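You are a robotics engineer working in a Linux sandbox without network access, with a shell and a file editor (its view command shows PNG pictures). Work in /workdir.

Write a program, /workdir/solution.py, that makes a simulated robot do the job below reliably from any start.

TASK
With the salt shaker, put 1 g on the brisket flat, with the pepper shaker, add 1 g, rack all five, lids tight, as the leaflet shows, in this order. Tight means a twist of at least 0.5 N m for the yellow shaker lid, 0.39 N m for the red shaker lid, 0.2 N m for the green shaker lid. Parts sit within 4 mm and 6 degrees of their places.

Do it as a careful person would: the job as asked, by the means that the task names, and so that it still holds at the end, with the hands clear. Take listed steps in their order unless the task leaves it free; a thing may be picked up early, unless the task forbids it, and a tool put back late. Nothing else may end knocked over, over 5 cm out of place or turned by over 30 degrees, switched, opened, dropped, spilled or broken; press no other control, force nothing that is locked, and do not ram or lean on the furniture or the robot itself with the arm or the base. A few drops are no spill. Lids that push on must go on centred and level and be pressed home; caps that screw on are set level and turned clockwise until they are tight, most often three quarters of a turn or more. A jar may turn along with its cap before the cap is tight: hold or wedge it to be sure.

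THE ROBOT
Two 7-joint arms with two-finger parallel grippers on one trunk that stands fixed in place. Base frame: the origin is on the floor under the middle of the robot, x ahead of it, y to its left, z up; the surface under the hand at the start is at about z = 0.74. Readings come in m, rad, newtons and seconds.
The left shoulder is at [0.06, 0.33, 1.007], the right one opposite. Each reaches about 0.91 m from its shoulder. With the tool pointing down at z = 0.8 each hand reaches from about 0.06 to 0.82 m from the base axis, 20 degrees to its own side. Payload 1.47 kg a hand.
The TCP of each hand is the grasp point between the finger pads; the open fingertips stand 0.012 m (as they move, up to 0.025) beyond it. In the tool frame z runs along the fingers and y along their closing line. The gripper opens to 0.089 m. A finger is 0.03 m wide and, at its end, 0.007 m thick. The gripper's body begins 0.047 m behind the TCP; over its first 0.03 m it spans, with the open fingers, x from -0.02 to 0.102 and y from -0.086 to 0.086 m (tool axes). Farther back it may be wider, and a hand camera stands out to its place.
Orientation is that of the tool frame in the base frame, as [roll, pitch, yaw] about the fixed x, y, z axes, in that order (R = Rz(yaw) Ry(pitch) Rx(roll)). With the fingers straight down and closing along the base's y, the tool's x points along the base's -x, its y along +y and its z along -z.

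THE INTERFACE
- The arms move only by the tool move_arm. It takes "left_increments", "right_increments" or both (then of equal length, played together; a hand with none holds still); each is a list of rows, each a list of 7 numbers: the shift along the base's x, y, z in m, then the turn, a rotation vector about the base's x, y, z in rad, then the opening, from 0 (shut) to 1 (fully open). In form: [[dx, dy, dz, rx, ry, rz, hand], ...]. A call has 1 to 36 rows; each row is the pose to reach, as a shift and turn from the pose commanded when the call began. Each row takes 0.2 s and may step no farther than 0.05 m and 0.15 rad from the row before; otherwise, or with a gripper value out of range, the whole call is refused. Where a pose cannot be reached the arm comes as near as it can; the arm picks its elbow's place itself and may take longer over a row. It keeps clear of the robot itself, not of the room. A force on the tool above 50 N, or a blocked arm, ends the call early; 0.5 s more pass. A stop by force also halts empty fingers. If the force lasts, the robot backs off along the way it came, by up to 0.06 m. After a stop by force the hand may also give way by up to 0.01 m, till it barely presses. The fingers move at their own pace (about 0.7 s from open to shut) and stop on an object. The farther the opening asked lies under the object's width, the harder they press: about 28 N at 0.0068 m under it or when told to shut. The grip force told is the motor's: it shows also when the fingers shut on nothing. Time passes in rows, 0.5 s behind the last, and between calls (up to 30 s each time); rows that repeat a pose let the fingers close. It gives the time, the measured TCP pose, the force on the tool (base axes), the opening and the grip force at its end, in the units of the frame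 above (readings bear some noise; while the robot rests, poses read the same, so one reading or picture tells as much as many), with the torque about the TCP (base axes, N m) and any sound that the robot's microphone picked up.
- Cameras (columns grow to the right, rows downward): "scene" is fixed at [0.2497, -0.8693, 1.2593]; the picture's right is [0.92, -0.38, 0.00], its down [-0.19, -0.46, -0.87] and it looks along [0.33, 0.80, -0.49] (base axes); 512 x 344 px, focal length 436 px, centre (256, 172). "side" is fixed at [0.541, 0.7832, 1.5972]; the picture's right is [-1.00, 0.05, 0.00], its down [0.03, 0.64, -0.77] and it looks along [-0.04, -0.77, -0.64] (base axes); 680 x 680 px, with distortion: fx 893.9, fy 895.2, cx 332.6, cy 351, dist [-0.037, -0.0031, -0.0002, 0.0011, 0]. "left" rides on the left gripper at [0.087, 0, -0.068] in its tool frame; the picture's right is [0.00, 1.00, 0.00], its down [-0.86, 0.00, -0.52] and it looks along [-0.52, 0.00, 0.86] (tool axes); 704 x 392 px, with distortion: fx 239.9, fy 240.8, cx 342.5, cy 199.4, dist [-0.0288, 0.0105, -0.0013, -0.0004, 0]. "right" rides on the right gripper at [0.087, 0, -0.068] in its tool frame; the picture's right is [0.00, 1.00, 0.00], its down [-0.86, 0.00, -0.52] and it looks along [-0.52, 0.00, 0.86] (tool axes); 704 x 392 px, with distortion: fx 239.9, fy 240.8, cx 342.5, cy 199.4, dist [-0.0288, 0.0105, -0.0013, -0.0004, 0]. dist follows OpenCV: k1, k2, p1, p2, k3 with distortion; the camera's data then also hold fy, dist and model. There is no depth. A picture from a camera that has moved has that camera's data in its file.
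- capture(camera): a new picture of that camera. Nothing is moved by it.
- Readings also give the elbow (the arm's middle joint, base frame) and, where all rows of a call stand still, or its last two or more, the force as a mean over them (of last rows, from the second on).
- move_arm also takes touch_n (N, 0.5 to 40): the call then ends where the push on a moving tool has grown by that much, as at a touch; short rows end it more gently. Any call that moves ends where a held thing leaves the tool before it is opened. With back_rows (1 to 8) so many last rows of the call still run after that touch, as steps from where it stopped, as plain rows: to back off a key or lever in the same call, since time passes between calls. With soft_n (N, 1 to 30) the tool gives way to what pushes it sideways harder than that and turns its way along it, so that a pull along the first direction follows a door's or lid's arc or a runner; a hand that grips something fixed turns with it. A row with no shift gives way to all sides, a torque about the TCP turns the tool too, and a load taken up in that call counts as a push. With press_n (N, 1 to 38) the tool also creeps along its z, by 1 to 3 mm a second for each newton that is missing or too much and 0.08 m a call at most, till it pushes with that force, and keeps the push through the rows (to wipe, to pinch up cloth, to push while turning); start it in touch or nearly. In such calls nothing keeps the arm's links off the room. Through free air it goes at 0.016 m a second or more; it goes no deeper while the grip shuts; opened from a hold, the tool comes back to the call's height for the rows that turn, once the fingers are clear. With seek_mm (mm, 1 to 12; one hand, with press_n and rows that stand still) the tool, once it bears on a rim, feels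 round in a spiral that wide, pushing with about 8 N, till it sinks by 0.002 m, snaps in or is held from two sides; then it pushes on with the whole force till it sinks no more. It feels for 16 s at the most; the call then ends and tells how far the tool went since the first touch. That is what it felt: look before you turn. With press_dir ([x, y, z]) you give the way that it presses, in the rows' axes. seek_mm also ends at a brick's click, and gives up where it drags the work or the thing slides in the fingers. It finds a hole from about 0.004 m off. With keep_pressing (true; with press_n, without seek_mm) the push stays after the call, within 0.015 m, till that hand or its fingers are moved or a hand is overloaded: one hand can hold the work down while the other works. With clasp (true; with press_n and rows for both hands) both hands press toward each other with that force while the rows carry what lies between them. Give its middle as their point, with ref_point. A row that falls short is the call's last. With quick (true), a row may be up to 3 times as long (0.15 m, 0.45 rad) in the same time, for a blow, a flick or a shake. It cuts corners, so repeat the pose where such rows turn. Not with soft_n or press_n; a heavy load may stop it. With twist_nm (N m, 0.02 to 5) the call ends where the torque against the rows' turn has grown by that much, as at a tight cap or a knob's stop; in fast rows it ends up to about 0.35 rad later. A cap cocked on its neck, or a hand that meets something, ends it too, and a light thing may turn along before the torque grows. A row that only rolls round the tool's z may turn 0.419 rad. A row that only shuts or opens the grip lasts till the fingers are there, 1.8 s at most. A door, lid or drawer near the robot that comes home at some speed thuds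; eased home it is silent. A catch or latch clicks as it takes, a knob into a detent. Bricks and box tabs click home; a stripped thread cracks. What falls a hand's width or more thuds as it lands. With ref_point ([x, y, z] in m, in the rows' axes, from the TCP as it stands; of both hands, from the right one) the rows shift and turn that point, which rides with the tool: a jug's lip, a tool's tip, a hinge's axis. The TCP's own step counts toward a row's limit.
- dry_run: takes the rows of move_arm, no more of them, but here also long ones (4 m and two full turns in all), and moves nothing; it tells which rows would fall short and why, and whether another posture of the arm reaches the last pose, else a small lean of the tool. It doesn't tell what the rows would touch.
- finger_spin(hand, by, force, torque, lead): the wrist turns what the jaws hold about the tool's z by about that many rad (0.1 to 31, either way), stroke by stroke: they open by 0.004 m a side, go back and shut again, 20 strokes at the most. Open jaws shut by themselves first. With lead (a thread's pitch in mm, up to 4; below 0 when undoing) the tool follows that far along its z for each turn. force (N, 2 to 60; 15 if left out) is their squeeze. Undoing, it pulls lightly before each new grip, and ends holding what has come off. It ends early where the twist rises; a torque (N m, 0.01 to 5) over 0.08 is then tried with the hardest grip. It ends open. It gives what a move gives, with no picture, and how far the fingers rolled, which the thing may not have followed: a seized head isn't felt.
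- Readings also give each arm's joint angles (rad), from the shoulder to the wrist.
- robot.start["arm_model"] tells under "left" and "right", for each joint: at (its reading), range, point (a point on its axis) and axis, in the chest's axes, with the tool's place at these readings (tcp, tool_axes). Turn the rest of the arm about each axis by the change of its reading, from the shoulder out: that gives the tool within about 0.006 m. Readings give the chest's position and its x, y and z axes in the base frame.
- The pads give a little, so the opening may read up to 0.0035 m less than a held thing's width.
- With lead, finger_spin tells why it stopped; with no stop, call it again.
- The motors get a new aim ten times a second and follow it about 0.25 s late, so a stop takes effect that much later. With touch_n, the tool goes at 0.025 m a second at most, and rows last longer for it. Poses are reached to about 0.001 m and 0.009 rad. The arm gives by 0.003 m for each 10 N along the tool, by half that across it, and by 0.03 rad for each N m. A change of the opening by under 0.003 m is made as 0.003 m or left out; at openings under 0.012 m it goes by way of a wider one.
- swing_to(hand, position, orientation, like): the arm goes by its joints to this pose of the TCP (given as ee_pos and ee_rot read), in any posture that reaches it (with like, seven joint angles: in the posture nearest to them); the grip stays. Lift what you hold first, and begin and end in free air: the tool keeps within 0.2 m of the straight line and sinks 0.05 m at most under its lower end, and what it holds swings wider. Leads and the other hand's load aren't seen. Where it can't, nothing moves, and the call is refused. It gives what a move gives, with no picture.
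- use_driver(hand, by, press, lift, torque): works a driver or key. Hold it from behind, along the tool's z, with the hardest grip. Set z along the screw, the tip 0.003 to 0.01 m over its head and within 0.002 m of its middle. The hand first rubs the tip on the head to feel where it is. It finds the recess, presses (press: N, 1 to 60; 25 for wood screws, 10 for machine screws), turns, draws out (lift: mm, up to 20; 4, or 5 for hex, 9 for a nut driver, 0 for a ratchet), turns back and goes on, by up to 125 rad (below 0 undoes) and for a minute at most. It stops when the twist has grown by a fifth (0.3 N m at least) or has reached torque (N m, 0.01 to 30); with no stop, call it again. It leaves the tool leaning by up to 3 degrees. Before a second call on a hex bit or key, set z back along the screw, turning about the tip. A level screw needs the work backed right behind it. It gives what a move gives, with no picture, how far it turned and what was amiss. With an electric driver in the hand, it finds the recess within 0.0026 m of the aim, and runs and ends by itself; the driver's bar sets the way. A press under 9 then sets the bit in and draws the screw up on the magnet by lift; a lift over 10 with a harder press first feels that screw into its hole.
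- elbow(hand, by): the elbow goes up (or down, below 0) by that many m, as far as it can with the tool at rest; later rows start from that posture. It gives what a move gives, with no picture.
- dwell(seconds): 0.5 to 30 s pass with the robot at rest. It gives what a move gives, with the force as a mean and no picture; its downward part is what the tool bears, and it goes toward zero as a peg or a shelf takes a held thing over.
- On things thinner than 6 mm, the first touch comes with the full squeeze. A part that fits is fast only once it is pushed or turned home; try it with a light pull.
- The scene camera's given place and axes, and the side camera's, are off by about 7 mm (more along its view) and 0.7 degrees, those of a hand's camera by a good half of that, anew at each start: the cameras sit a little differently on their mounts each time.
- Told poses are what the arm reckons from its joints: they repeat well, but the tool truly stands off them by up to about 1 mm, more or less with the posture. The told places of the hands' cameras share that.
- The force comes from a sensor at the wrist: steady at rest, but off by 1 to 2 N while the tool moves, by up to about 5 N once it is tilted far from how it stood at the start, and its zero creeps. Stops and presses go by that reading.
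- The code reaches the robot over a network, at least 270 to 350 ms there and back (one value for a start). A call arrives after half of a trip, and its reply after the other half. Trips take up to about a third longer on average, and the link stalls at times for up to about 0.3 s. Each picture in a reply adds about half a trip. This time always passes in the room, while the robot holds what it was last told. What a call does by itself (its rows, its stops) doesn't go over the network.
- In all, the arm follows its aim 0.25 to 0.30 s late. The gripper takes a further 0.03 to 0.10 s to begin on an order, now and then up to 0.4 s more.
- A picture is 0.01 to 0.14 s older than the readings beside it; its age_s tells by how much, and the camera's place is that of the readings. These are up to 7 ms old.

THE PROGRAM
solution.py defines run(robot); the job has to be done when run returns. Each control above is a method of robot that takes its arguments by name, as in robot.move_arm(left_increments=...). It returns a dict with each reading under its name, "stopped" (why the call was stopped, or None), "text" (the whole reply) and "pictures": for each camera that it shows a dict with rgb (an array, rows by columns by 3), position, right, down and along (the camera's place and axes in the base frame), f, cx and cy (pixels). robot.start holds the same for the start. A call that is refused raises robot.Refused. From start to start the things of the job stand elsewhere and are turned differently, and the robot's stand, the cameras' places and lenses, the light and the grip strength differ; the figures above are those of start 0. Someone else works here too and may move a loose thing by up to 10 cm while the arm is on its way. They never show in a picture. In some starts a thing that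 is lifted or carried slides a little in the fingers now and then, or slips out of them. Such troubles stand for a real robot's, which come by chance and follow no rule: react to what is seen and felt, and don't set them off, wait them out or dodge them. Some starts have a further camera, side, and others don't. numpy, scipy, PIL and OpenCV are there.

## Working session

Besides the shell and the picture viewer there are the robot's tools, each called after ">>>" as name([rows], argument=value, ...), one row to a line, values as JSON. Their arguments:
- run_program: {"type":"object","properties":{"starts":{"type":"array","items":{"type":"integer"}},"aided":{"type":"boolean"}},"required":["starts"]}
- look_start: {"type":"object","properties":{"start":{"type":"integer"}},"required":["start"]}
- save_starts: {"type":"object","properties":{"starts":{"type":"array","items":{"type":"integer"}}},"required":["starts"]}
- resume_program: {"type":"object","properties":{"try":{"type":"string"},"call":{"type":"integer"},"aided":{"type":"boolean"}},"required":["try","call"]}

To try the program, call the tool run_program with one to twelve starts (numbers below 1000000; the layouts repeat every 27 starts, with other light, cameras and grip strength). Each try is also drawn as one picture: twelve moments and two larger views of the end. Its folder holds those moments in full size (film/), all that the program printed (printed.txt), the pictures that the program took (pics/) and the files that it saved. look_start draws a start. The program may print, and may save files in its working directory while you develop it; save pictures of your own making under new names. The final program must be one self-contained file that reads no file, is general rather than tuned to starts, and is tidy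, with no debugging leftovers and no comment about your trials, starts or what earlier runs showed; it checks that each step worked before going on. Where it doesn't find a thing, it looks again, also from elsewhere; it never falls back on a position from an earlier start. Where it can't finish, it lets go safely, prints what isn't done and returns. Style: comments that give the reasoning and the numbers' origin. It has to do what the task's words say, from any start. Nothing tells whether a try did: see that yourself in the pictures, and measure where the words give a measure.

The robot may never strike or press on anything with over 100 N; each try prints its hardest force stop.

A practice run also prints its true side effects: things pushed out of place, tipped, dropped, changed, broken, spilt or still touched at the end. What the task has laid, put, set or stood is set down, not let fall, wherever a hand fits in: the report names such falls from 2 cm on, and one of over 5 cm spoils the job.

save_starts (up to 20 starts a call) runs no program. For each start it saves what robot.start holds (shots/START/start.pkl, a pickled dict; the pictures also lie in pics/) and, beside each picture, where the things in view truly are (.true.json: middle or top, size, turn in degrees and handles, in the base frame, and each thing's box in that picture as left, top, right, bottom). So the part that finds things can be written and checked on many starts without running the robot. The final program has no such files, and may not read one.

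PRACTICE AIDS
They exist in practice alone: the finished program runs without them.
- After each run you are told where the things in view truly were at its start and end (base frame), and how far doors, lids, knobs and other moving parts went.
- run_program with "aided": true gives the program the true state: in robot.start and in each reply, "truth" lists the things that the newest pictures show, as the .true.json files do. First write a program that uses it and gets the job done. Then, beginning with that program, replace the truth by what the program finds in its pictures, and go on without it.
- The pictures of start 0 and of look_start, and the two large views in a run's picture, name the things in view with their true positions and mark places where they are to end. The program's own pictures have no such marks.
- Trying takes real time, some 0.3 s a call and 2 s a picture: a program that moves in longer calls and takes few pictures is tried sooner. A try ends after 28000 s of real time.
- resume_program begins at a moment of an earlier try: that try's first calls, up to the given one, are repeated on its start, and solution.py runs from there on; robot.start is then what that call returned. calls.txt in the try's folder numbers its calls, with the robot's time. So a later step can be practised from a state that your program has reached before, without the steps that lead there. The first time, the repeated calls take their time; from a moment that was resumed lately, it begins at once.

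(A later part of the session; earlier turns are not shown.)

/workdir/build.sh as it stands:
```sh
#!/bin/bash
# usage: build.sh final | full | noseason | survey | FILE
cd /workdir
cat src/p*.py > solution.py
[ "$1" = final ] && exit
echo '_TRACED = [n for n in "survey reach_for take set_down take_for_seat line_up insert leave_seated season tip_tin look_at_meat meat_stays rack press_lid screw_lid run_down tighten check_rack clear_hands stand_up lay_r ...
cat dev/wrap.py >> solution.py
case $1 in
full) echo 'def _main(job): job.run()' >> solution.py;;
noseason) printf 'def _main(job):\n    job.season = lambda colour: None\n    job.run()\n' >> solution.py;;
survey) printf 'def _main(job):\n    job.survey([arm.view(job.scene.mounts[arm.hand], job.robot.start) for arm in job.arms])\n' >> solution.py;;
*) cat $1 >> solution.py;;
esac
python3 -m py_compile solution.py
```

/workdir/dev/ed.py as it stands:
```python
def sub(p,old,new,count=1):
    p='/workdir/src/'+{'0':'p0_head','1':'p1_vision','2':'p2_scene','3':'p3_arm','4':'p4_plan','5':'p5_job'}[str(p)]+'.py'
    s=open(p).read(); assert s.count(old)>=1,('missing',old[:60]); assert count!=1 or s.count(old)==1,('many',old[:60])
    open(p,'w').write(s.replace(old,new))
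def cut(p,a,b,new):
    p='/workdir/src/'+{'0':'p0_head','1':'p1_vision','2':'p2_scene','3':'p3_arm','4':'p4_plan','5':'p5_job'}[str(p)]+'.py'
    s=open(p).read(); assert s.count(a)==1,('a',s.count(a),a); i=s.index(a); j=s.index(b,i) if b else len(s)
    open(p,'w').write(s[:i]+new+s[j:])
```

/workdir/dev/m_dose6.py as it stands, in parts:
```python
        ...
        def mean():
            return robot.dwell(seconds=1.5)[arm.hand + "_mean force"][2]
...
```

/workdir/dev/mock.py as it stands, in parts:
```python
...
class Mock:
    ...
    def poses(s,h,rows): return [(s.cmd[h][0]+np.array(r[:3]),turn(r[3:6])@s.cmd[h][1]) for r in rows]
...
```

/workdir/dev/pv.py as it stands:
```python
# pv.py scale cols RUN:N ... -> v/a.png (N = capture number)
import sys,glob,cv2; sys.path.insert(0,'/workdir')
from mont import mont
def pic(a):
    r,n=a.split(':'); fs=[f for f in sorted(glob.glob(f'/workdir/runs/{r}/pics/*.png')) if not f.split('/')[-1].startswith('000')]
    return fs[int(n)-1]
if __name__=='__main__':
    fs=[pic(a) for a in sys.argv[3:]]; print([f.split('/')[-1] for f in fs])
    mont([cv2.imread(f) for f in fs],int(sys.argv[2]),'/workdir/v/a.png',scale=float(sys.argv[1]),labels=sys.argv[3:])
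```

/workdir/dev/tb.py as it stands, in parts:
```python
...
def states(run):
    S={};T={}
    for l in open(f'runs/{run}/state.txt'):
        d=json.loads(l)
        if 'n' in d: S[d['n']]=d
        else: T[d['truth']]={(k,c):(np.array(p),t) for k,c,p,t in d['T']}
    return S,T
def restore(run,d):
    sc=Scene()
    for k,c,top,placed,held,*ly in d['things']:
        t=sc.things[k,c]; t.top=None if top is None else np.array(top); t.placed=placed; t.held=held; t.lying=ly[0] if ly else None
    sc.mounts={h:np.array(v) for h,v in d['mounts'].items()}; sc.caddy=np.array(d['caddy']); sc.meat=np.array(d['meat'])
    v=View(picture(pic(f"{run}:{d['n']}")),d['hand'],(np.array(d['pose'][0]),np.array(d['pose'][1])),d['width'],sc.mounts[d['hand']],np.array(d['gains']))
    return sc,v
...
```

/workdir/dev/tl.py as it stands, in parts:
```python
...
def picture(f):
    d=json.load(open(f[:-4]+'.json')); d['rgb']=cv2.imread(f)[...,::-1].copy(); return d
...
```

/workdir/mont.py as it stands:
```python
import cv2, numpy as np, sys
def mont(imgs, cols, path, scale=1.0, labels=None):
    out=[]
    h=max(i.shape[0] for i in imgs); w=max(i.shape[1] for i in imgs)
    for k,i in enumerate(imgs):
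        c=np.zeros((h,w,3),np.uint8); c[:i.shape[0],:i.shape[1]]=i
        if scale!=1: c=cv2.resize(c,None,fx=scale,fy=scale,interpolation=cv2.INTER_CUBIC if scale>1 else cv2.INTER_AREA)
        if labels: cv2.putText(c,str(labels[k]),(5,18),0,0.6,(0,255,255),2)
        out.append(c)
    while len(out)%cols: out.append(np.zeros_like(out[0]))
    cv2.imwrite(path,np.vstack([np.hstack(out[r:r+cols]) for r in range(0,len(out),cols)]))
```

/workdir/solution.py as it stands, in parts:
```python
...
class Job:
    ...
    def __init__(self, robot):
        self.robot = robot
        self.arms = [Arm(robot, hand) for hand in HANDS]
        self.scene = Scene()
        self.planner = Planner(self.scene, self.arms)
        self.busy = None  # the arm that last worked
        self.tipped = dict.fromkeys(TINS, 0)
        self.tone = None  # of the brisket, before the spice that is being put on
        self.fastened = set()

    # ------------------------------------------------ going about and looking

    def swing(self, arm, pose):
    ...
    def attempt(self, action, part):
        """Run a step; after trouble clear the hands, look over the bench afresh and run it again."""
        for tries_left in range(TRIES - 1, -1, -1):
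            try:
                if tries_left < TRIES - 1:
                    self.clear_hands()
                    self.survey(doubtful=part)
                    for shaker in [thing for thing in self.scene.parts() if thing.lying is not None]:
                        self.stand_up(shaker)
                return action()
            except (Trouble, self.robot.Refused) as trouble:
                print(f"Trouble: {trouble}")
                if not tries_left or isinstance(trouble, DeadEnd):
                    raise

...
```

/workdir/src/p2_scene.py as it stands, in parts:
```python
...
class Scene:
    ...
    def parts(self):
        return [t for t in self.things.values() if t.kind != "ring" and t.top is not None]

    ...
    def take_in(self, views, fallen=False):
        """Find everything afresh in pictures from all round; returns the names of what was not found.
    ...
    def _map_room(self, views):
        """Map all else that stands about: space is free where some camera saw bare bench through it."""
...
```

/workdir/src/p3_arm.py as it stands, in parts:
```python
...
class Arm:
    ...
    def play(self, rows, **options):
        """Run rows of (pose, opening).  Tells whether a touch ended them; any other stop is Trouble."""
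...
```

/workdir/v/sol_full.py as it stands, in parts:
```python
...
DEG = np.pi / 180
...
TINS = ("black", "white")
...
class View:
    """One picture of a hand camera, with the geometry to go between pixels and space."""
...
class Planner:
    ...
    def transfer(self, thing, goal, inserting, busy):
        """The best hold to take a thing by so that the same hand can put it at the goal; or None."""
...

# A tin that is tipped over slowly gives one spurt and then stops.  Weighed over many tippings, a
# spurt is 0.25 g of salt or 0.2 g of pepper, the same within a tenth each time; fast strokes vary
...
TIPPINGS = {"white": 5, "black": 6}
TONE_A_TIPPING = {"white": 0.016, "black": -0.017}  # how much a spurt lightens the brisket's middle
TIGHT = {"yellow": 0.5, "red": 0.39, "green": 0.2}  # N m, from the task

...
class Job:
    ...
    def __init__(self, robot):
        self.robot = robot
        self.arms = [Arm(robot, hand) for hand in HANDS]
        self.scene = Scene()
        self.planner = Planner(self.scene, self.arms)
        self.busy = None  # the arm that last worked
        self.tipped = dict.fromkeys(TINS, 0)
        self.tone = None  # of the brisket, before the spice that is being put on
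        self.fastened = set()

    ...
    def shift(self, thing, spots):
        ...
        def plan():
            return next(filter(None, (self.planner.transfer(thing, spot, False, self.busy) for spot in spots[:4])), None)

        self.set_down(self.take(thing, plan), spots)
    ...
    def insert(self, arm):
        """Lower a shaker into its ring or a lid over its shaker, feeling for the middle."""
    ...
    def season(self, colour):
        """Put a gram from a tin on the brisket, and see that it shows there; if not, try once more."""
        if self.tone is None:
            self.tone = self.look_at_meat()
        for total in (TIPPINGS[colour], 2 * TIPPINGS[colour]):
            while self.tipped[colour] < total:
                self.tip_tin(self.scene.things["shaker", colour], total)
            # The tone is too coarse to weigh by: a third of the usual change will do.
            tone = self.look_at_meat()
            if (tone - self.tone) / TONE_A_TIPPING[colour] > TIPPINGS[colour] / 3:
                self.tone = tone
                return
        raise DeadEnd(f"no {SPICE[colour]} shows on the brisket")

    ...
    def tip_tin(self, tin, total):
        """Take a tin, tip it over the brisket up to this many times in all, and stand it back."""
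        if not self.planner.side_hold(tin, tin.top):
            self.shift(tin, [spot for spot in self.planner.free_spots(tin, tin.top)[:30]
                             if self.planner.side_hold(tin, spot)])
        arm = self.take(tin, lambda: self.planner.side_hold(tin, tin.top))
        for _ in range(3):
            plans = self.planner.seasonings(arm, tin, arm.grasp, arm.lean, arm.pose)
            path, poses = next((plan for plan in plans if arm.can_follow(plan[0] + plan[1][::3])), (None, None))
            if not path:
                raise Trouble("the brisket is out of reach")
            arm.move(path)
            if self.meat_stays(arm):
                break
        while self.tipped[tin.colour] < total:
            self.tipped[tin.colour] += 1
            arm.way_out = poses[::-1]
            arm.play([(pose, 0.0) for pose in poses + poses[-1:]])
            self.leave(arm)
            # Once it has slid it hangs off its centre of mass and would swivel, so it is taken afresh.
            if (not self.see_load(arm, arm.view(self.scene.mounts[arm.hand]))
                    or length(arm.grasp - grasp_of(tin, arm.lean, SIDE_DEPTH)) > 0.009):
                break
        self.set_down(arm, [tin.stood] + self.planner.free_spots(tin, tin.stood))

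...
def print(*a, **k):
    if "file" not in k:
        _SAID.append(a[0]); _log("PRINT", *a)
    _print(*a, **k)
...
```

```bash
cd /workdir; cat > dev/t_cnt3.py <<'EOF'
import sys,glob,cv2,json,re,numpy as np
sys.path.insert(0,'/workdir'); sys.path.insert(0,'/workdir/dev')
from scipy import ndimage
from pv import pic
rows=[]; R={}
for d in sorted(glob.glob('/workdir/runs/'+sys.argv[1])):
    L=open(d+'/log.txt').read(); cs=[(int(a),b) for a,b in re.findall(r'DOSE closeup (\d+) (\S+)',L)]
    r=d.split('/')[-1]
    ims=[np.mean([cv2.imread(pic(f'{r}:{m}')).astype(np.float32) for m in (n-1,n)],0)[...,1] for n,_ in cs]
    ims=[(x/255)**2.2*255 for x in ims]
    res=[]; tiles=[]
    for j in range(1,len(ims)):
        ga,gb=ims[j-1],ims[j]
        w=np.eye(2,3,dtype=np.float32); m=np.zeros(ga.shape,np.uint8); m[40:300,150:560]=1
        _,w=cv2.findTransformECC(cv2.GaussianBlur(gb,(0,0),1),cv2.GaussianBlur(ga,(0,0),1),w,cv2.MOTION_AFFINE,(3,80,1e-6),m,3)
        ga=cv2.warpAffine(ga,w,ga.shape[::-1],flags=cv2.INTER_CUBIC+cv2.WARP_INVERSE_MAP,borderMode=cv2.BORDER_REPLICATE)
        roi=np.zeros(ga.shape,bool); roi[90:290,240:450]=1
        g=np.median(gb[roi]/np.maximum(ga[roi],1)); df=gb/g-ga
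        s=cv2.GaussianBlur(df,(0,0),0.7); sd=1.48*np.median(np.abs(s[roi]))
        pk=(s==ndimage.maximum_filter(s,3))&(s>max(6*sd,3))&roi
        blob=ndimage.binary_dilation(s>max(5*sd,2.5),iterations=2)&roi
        res.append((cs[j][1],int(pk.sum()),int(df[blob].sum())))
        tiles.append(np.clip(128+4*df[90:290,240:450],0,255))
    full=np.mean([x[2] for x in res if x[0]=='31']); fc=np.mean([x[1] for x in res if x[0]=='31'])
    print(r,[(k,c,round(s/full,2)) for k,c,s in res]); rows.append(np.hstack(tiles))
    for k,c,s in res: R.setdefault(k,[]).append((c/fc,s/full))
for k,v in R.items(): print(k,np.mean(v,0).round(2),np.std(v,0).round(2))
cv2.imwrite('/workdir/v/a.png',np.uint8(np.vstack(rows[:3])))
EOF
python3 dev/t_cnt3.py '035_*'
```

```text
035_start270 [('31', 78, np.float64(0.91)), ('25', 132, np.float64(1.04)), ('19', 102, np.float64(0.25)), ('22', 124, np.float64(0.78)), ('31', 199, np.float64(1.09))]
035_start272 [('31', 108, np.float64(0.77)), ('22', 90, np.float64(0.33)), ('19', 71, np.float64(0.15)), ('25', 145, np.float64(0.51)), ('31', 255, np.float64(1.23))]
035_start276 [('31', 74, np.float64(1.04)), ('25', 102, np.float64(0.86)), ('19', 102, np.float64(0.25)), ('22', 110, np.float64(0.59)), ('31', 156, np.float64(0.96))]
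035_start279 [('31', 86, np.float64(0.98)), ('25', 111, np.float64(0.74)), ('19', 106, np.float64(0.24)), ('22', 162, np.float64(0.61)), ('31', 210, np.float64(1.02))]
035_start282 [('31', 91, np.float64(1.01)), ('22', 67, np.float64(0.33)), ('19', 90, np.float64(0.26)), ('25', 142, np.float64(0.98)), ('31', 174, np.float64(0.99))]
035_start285 [('31', 78, np.float64(0.67)), ('25', 120, np.float64(0.62)), ('19', 109, np.float64(0.27)), ('22', 145, np.float64(0.36)), ('31', 215, np.float64(1.33))]
31 [1. 1.] [0.4  0.17]
25 [0.88 0.79] [0.11 0.19]
19 [0.69 0.24] [0.15 0.04]
22 [0.82 0.5 ] [0.24 0.17]
```

View /workdir/v/a.png

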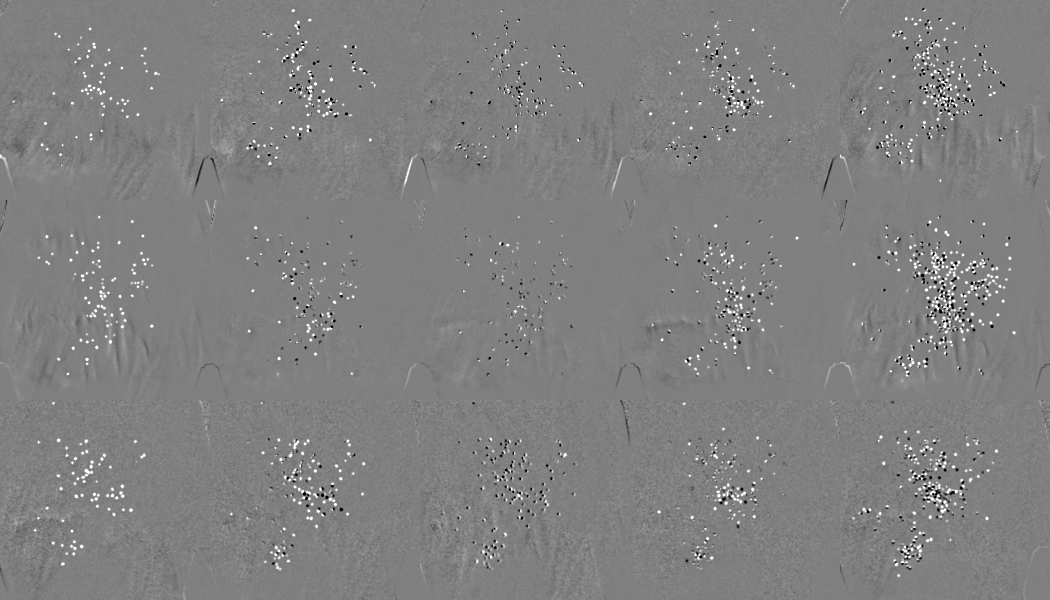

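```bash
cd /workdir; sed -i 's/ga,gb=ims\[j-1\],ims\[j\]/ga,gb=ims[0],ims[j]/; s/roi\[90:290,240:450\]=1/roi[70:300,230:470]=1/' dev/t_cnt3.py; python3 - <<'EOF'
s=open('/workdir/dev/t_cnt3.py').read()
s=s.replace("sd=1.48*np.median(np.abs(s[roi]))","s=s-cv2.medianBlur(s.astype(np.float32),5)*0-ndimage.percentile_filter(s,30,11); sd=1.48*np.median(np.abs(s[roi]-np.median(s[roi])))\n        if j==1: unit=np.median(np.sort(s[(s==ndimage.maximum_filter(s,3))&roi])[-50:])")
s=s.replace("(s>max(6*sd,3))","(s>0.3*unit)").replace("s>max(5*sd,2.5)","s>0.25*unit")
s=s[:s.index("    full=np.mean")]+"""    c=np.diff([0]+[x[1] for x in res]); m=np.diff([0]+[x[2] for x in res]); m=m/m[0]*c[0]
    print(r,[(x[0],int(a),int(b)) for x,a,b in zip(res,c,m)]); rows.append(np.hstack(tiles))
    for x,a,b in zip(res[1:],c[1:],m[1:]): R.setdefault(x[0],[]).append((a,b))
for k,v in R.items(): print(k,np.mean(v,0).round(0),np.std(v,0).round(0))
cv2.imwrite('/workdir/v/a.png',np.uint8(np.vstack(rows[:3])))
"""
open('/workdir/dev/t_cnt3.py','w').write(s)
EOF
python3 dev/t_cnt3.py '035_*'; grep -h "< side_hold" runs/035_*/log.txt | awk '{print $5}' | uniq -c | tr '\n' ' '
```

```text
035_start270 [('31', 68, 68), ('25', 43, 33), ('19', 8, -2), ('22', 13, 27), ('31', 69, 52)]
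035_start272 [('31', 92, 92), ('22', 27, 21), ('19', -11, -6), ('25', 53, 46), ('31', 115, 106)]
035_start276 [('31', 63, 63), ('25', 51, 48), ('19', 2, -3), ('22', 23, 30), ('31', 45, 52)]
035_start279 [('31', 65, 65), ('25', 51, 49), ('19', 5, 6), ('22', 22, 19), ('31', 59, 49)]
035_start282 [('31', 64, 64), ('22', 22, 21), ('19', 4, 0), ('25', 47, 54), ('31', 58, 57)]
035_start285 [('31', 65, 65), ('25', 41, 39), ('19', 3, 8), ('22', 27, 18), ('31', 78, 91)]
25 [48. 46.] [4. 7.]
19 [2. 0.] [6. 5.]
22 [22. 23.] [5. 4.]
31 [71. 69.] [22. 22.]
     20 55      10 65       1 0.8       2 65       1 0.6       1 0.7       1 55       1 0.7       1 0.6       1 65       1 0.7       2 65       1 0.8       1 65       1 0.7       1 0.9       4 65       1 0.7       1 55       1 65       1 0.6       1 55       3 0.8       1 65       1 0.8      20 65      10 55 
```

```bash
cd /workdir; for s in 270 272 276 279 282 285; do echo "== $s $(grep '< side_hold Hold' runs/035_start$s/log.txt | tail -1)"; grep -E "move r n(28|4|29|3|27|5) " runs/035_start$s/log.txt | grep -A3 -m1 -E " n2[789] " | cut -c1-100; done
```

```text
== 270 < side_hold Hold(right lean 55 az -35 ret 0.0 cost 0.75) cpu 0.5
  56 move r n28 t117.2 p[533.9,-542.3,919.9] F[-1.2,-2.6,-2.3] M[-0.04,-0.03,0.24] w49.6    
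  57 move r n4 t118.8 p[556.1,-532.6,919.5] F[-1.0,-2.8,-1.9] M[-0.01,-0.01,0.24] w49.6    
  58 move r n28 t125.3 p[522.5,-492.0,958.8] F[-0.4,-1.5,-2.2] M[0.06,-0.06,0.11] w49.6    
  59 move r n4 t126.9 p[544.3,-479.0,965.5] F[-0.6,-1.6,-2.1] M[0.09,-0.06,0.12] w49.6    
== 272 < side_hold Hold(right lean 55 az -7 ret 0.0 cost 0.24) cpu 0.6
  56 move r n28 t120.3 p[531.8,-465.5,919.4] F[-0.5,0.7,-2.2] M[-0.01,-0.02,0.05] w49.3    
  57 move r n4 t122.0 p[552.6,-452.8,920.1] F[-0.2,0.5,-2.1] M[-0.01,-0.01,0.02] w49.3    
  58 move r n28 t128.4 p[513.1,-417.7,957.7] F[-0.1,0.5,-2.0] M[-0.04,-0.01,-0.02] w49.3    
  59 move r n4 t130.1 p[532.8,-401.8,964.8] F[-0.1,0.4,-2.2] M[-0.06,-0.02,0.01] w49.3    
== 276 < side_hold Hold(right lean 65 az 18 ret 0.0 cost 0.24) cpu 0.4
  58 move r n28 t121.5 p[597.7,-456.9,920.1] F[0.2,-0.6,-2.0] M[0.12,-0.04,0.08] w49.9    
  59 move r n4 t123.2 p[622.0,-444.7,920.1] F[0.0,-0.1,-1.9] M[0.1,-0.03,0.08] w49.9    
  60 move r n28 t129.7 p[578.0,-409.4,958.0] F[0.0,-0.3,-1.9] M[0.1,-0.04,0.09] w49.9    
  61 move r n4 t131.4 p[601.4,-395.9,965.3] F[0.7,-0.5,-2.2] M[0.1,0.01,0.0] w49.9    
== 279 < side_hold Hold(right lean 65 az 3 ret 0.0 cost 2.85) cpu 0.4
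  72 move r n28 t171.4 p[606.5,-398.3,920.5] F[0.1,0.2,-1.7] M[0.05,0.0,-0.02] w50.4    
  73 move r n4 t173.2 p[629.5,-384.6,920.5] F[0.2,0.3,-1.7] M[0.03,0.03,-0.06] w50.4    
  74 move r n28 t179.8 p[581.8,-353.5,957.5] F[-0.1,0.4,-1.9] M[-0.01,-0.01,-0.03] w50.4    
  75 move r n4 t181.5 p[603.1,-337.3,964.7] F[0.1,0.4,-1.7] M[0.0,0.02,-0.06] w50.0    
== 282 < side_hold Hold(right lean 65 az -89 ret 0.0 cost 0.84) cpu 0.5
  58 move r n28 t124.1 p[630.7,-414.9,919.7] F[-0.4,0.4,-2.2] M[-0.1,0.03,0.01] w48.8    
  59 move r n4 t125.8 p[653.9,-401.6,919.5] F[-0.2,0.1,-2.3] M[-0.11,0.02,0.01] w48.8    
  60 move r n28 t132.3 p[607.3,-368.8,958.3] F[0.0,0.3,-2.2] M[-0.11,0.02,-0.01] w48.8    
  61 move r n4 t134.1 p[628.9,-353.7,965.7] F[-0.1,0.3,-2.2] M[-0.13,0.03,-0.02] w48.8    
== 285 < side_hold Hold(right lean 55 az -77 ret 0.0 cost 2.99) cpu 0.5
  56 move r n28 t115.0 p[534.7,-375.0,919.2] F[0.3,0.8,-0.7] M[0.17,0.11,-0.08] w49.6    
  57 move r n4 t116.7 p[552.9,-359.1,919.0] F[0.4,0.8,-0.6] M[0.19,0.12,-0.08] w49.6    
  58 move r n28 t123.2 p[508.5,-331.8,958.7] F[1.2,0.4,-0.9] M[0.08,0.17,-0.12] w49.6    
  59 move r n4 t124.8 p[524.5,-313.8,965.9] F[0.8,0.3,-0.7] M[0.09,0.16,-0.08] w49.6    
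```

```bash
cd /workdir; python3 - <<'EOF'
import sys; sys.path.insert(0,'dev')
from ed import *
cut(5,'# A tin that is tipped over slowly gives','TIGHT = {','''# A gram is under what the wrist's sensor can weigh, so it is dealt out by tippings.  A tin that is
# tipped over slowly gives one spurt and then stops; fast strokes would vary threefold.
SPURT = {"white": 0.33, "black": 0.19}  # g, from a tin's loss in weight over thirty tippings
# The share of a spurt that is out after so many of a tipping's 31 poses, from counting the grains.
SPURT_SHARES, SPURT_POSES = (0.0, 0.72, 1.0), (19, 25, 31)
DOSE = 1.2  # g; the spurts are known to a tenth, and twice that is added so as not to fall short of the gram
TONE_A_GRAM = {"white": 0.046, "black": -0.09}  # how much the spice lightens the brisket's middle
''')
sub(5,'self.tipped = dict.fromkeys(TINS, 0)','self.given = dict.fromkeys(TINS, 0.0)  # g')
sub(5,'''        for total in (TIPPINGS[colour], 2 * TIPPINGS[colour]):
            while self.tipped[colour] < total:
''','''        for total in (DOSE, 2 * DOSE):
            while self.given[colour] < total:
''')
sub(5,'''(tone - self.tone) / TONE_A_TIPPING[colour] > TIPPINGS[colour] / 3:''','''(tone - self.tone) / TONE_A_GRAM[colour] > DOSE / 3:''')
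sub(5,'''tip it over the brisket up to this many times in all, and''','''tip it over the brisket until it has given this many grams in all, and''')
sub(5,'''        while self.tipped[tin.colour] < total:
            self.tipped[tin.colour] += 1
            arm.way_out = poses[::-1]
            arm.play([(pose, 0.0) for pose in poses + poses[-1:]])
''','''        while self.given[tin.colour] < total:
            share = (total - self.given[tin.colour]) / SPURT[tin.colour]
            way = poses[:round(np.interp(share, SPURT_SHARES, SPURT_POSES))]
            self.given[tin.colour] = min(self.given[tin.colour] + SPURT[tin.colour], total)
            arm.way_out = way[::-1]
            arm.play([(pose, 0.0) for pose in way + way[-1:]])
''')
sub(5,'''            return next(filter(None, (self.planner.transfer(thing, spot, False, self.busy) for spot in spots[:4])), None)
''','''            holds = (self.planner.transfer(thing, spot, False, self.busy) for spot in spots[:4])
            return next(filter(None, holds), None)
''')
EOF
cat > dev/t_271.py <<'EOF'
exec(open('/workdir/dev/tb.py').read())
from pv import pic
for run,a,b in (('032_start271',18,30),('032_start278',19,43),('032_start292',45,69)):
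    S,T=states(run); ns=list(range(a,b))
    sc=restore(run,S[ns[0]])[0]; views=[restore(run,S[n])[1] for n in ns]
    s0=restore(run,S[13])[0]; v0=[]
    for n in range(1,13):
        s=S[n]; v0.append(View(picture(pic(f'{run}:{n}')),s['hand'],(np.array(s['pose'][0]),np.array(s['pose'][1])),s['width'],s0.mounts[s['hand']],None))
    s0._map_room(v0); sc.room=s0.room
    TT={k:v for n in ns for k,v in T.get(n,{}).items()}
    print(run,sc.take_in(views,fallen=True),[(t.name,(t.top-t.height/2*t.axis).round(3),round(t.lying/DEG),TT.get((t.kind,t.colour))) for t in sc.parts() if t.lying is not None])
EOF
python3 dev/t_271.py; cat runs/035_start270/calls.txt | sed -n '40,46p' | cut -c1-250
```

```text
032_start271 [] [('pepper shaker', array([ 0.306, -0.198,  0.766]), 210, (array([ 0.306 , -0.198 ,  0.8125]), 91))]
032_start278 [] [('garlic shaker', array([0.415, 0.146, 0.763]), 116, (array([0.413, 0.145, 0.812]), 91)), ('salt shaker', array([ 0.445, -0.165,  0.766]), 322, (array([ 0.442 , -0.165 ,  0.8125]), 91))]
032_start292 [] [('pepper shaker', array([ 0.583, -0.206,  0.766]), 525, (array([ 0.575 , -0.204 ,  0.8125]), 91))]
40 85.7 s move_arm
41 87.0 s move_arm
42 87.2 s capture
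43 87.7 s capture
44 89.3 s move_arm
45 95.0 s swing_to
46 96.3 s move_arm
```

```bash
cd /workdir; ./build.sh final; awk 'length>120{print FILENAME": "FNR": "length}' solution.py; python3 -m pyflakes solution.py 2>&1 | head; python3 - <<'EOF'
import ast,re,collections
s=open('/workdir/solution.py').read(); t=ast.parse(s)
names=set()
for n in ast.walk(t):
    if isinstance(n,(ast.FunctionDef,ast.ClassDef)): names.add(n.name)
    if isinstance(n,ast.alias): names.add((n.asname or n.name).split('.')[-1])
    if isinstance(n,ast.Name) and isinstance(n.ctx,ast.Store): names.add(n.id)
    if isinstance(n,ast.Attribute) and isinstance(n.ctx,ast.Store): names.add(n.attr)
print([n for n in names if len(re.findall(r'\b'+n+r'\b',s))<2])
EOF
grep -n "tipped\|TIPPINGS" dev/mock.py solution.py | head; wc solution.py; (OMP_NUM_THREADS=1 python3 dev/mock.py 3 > v/m1.txt 2>&1 & OMP_NUM_THREADS=1 python3 dev/mock.py 5 > v/m2.txt 2>&1; wait); tail -n 4 v/m1.txt v/m2.txt | cut -c1-250
```

```text
python3.13: No module named pyflakes
['__post_init__']
dev/mock.py:74:    sc.take_in=take_in; sc.watch=lambda v: sc.exposed(); job.see_load=lambda a,v: True; globals()['tone_of']=lambda v,meat: 0.02*job.tipped['white']-0.02*job.tipped['black']
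solution.py:1145:# A tin is tipped this far from upright, with the fingers this high: its sieve is then 0.1 m over the meat.
solution.py:1310:        """The best hold on the side of a tin standing here from which it can be tipped; or None."""
solution.py:1426:# tipped over slowly gives one spurt and then stops; fast strokes would vary threefold.
  2072  13037 104831 solution.py
==> v/m1.txt <==
  File "/workdir/dev/mock.py", line 74, in <lambda>
    sc.take_in=take_in; sc.watch=lambda v: sc.exposed(); job.see_load=lambda a,v: True; globals()['tone_of']=lambda v,meat: 0.02*job.tipped['white']-0.02*job.tipped['black']
                                                                                                                                 ^^^^^^^^^^
AttributeError: 'Job' object has no attribute 'tipped'

==> v/m2.txt <==
  File "/workdir/dev/mock.py", line 74, in <lambda>
    sc.take_in=take_in; sc.watch=lambda v: sc.exposed(); job.see_load=lambda a,v: True; globals()['tone_of']=lambda v,meat: 0.02*job.tipped['white']-0.02*job.tipped['black']
                                                                                                                                 ^^^^^^^^^^
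AttributeError: 'Job' object has no attribute 'tipped'
```

```bash
cd /workdir; sed -i "s/0.02\*job.tipped\['white'\]-0.02\*job.tipped\['black'\]/0.05*job.given['white']-0.09*job.given['black']/" dev/mock.py; python3 - <<'EOF'
import sys; sys.path.insert(0,'dev')
from ed import *
sub(5,'''        self.fastened = set()
''','''        self.fastened = set()
        # What is met by looking afresh; numpy raises ValueError where a picture leaves nothing to fit.
        self.setbacks = (Trouble, robot.Refused, ValueError)
''')
sub(5,'except (Trouble, self.robot.Refused) as trouble:','except self.setbacks as trouble:',count=3)
EOF
./build.sh final; (OMP_NUM_THREADS=1 python3 dev/mock.py 3 > v/m1.txt 2>&1 & OMP_NUM_THREADS=1 python3 dev/mock.py 5 > v/m2.txt 2>&1; wait); tail -n 4 v/m1.txt v/m2.txt | cut -c1-250; grep -n "setbacks" solution.py; tail -5 solution.py
```

```text
==> v/m1.txt <==
3 t973 cpu45 side_:sals/r65/c0.6 side_:sals/r65/c0.6 placi:sals/r65/c0.6 side_:peps/r65/c0.5 side_:peps/r65/c0.5 placi:peps/r65/c0.5 trans:thys/l25/c0.0 trans:thys/l25/c0.0 placi:thys/l25/c0.3 trans:paps/l15/c0.4 trans:paps/l15/c0.4 placi:paps/l15/c0

==> v/m2.txt <==
5 t1041 cpu50 side_:sals/r55/c0.7 side_:sals/r55/c0.7 placi:sals/r55/c0.7 side_:peps/r65/c0.5 side_:peps/r65/c0.5 placi:peps/r65/c0.5 NONE-transfer(thyme shaker) trans:thys/l25/c0.2 placi:thys/l25/c0.4 trans:thys/r15/c0.1 placi:thys/r15/c0.2 trans:pa
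1469:        self.setbacks = (Trouble, robot.Refused, ValueError)
2050:            except self.setbacks as trouble:
2062:        except self.setbacks as trouble:
2069:            except self.setbacks as trouble:
                print(f"While clearing the hands: {trouble}")


def run(robot):
    Job(robot).run()
```

```bash
cd /workdir && ./build.sh final && wc -l solution.py && md5sum solution.py && cp solution.py solution_v1.py && python3 -c "import ast;ast.parse(open('solution.py').read())"
```

```text
2074 solution.py
8669dfdccdb3b72e4654e4f1b1f82e94  solution.py
```

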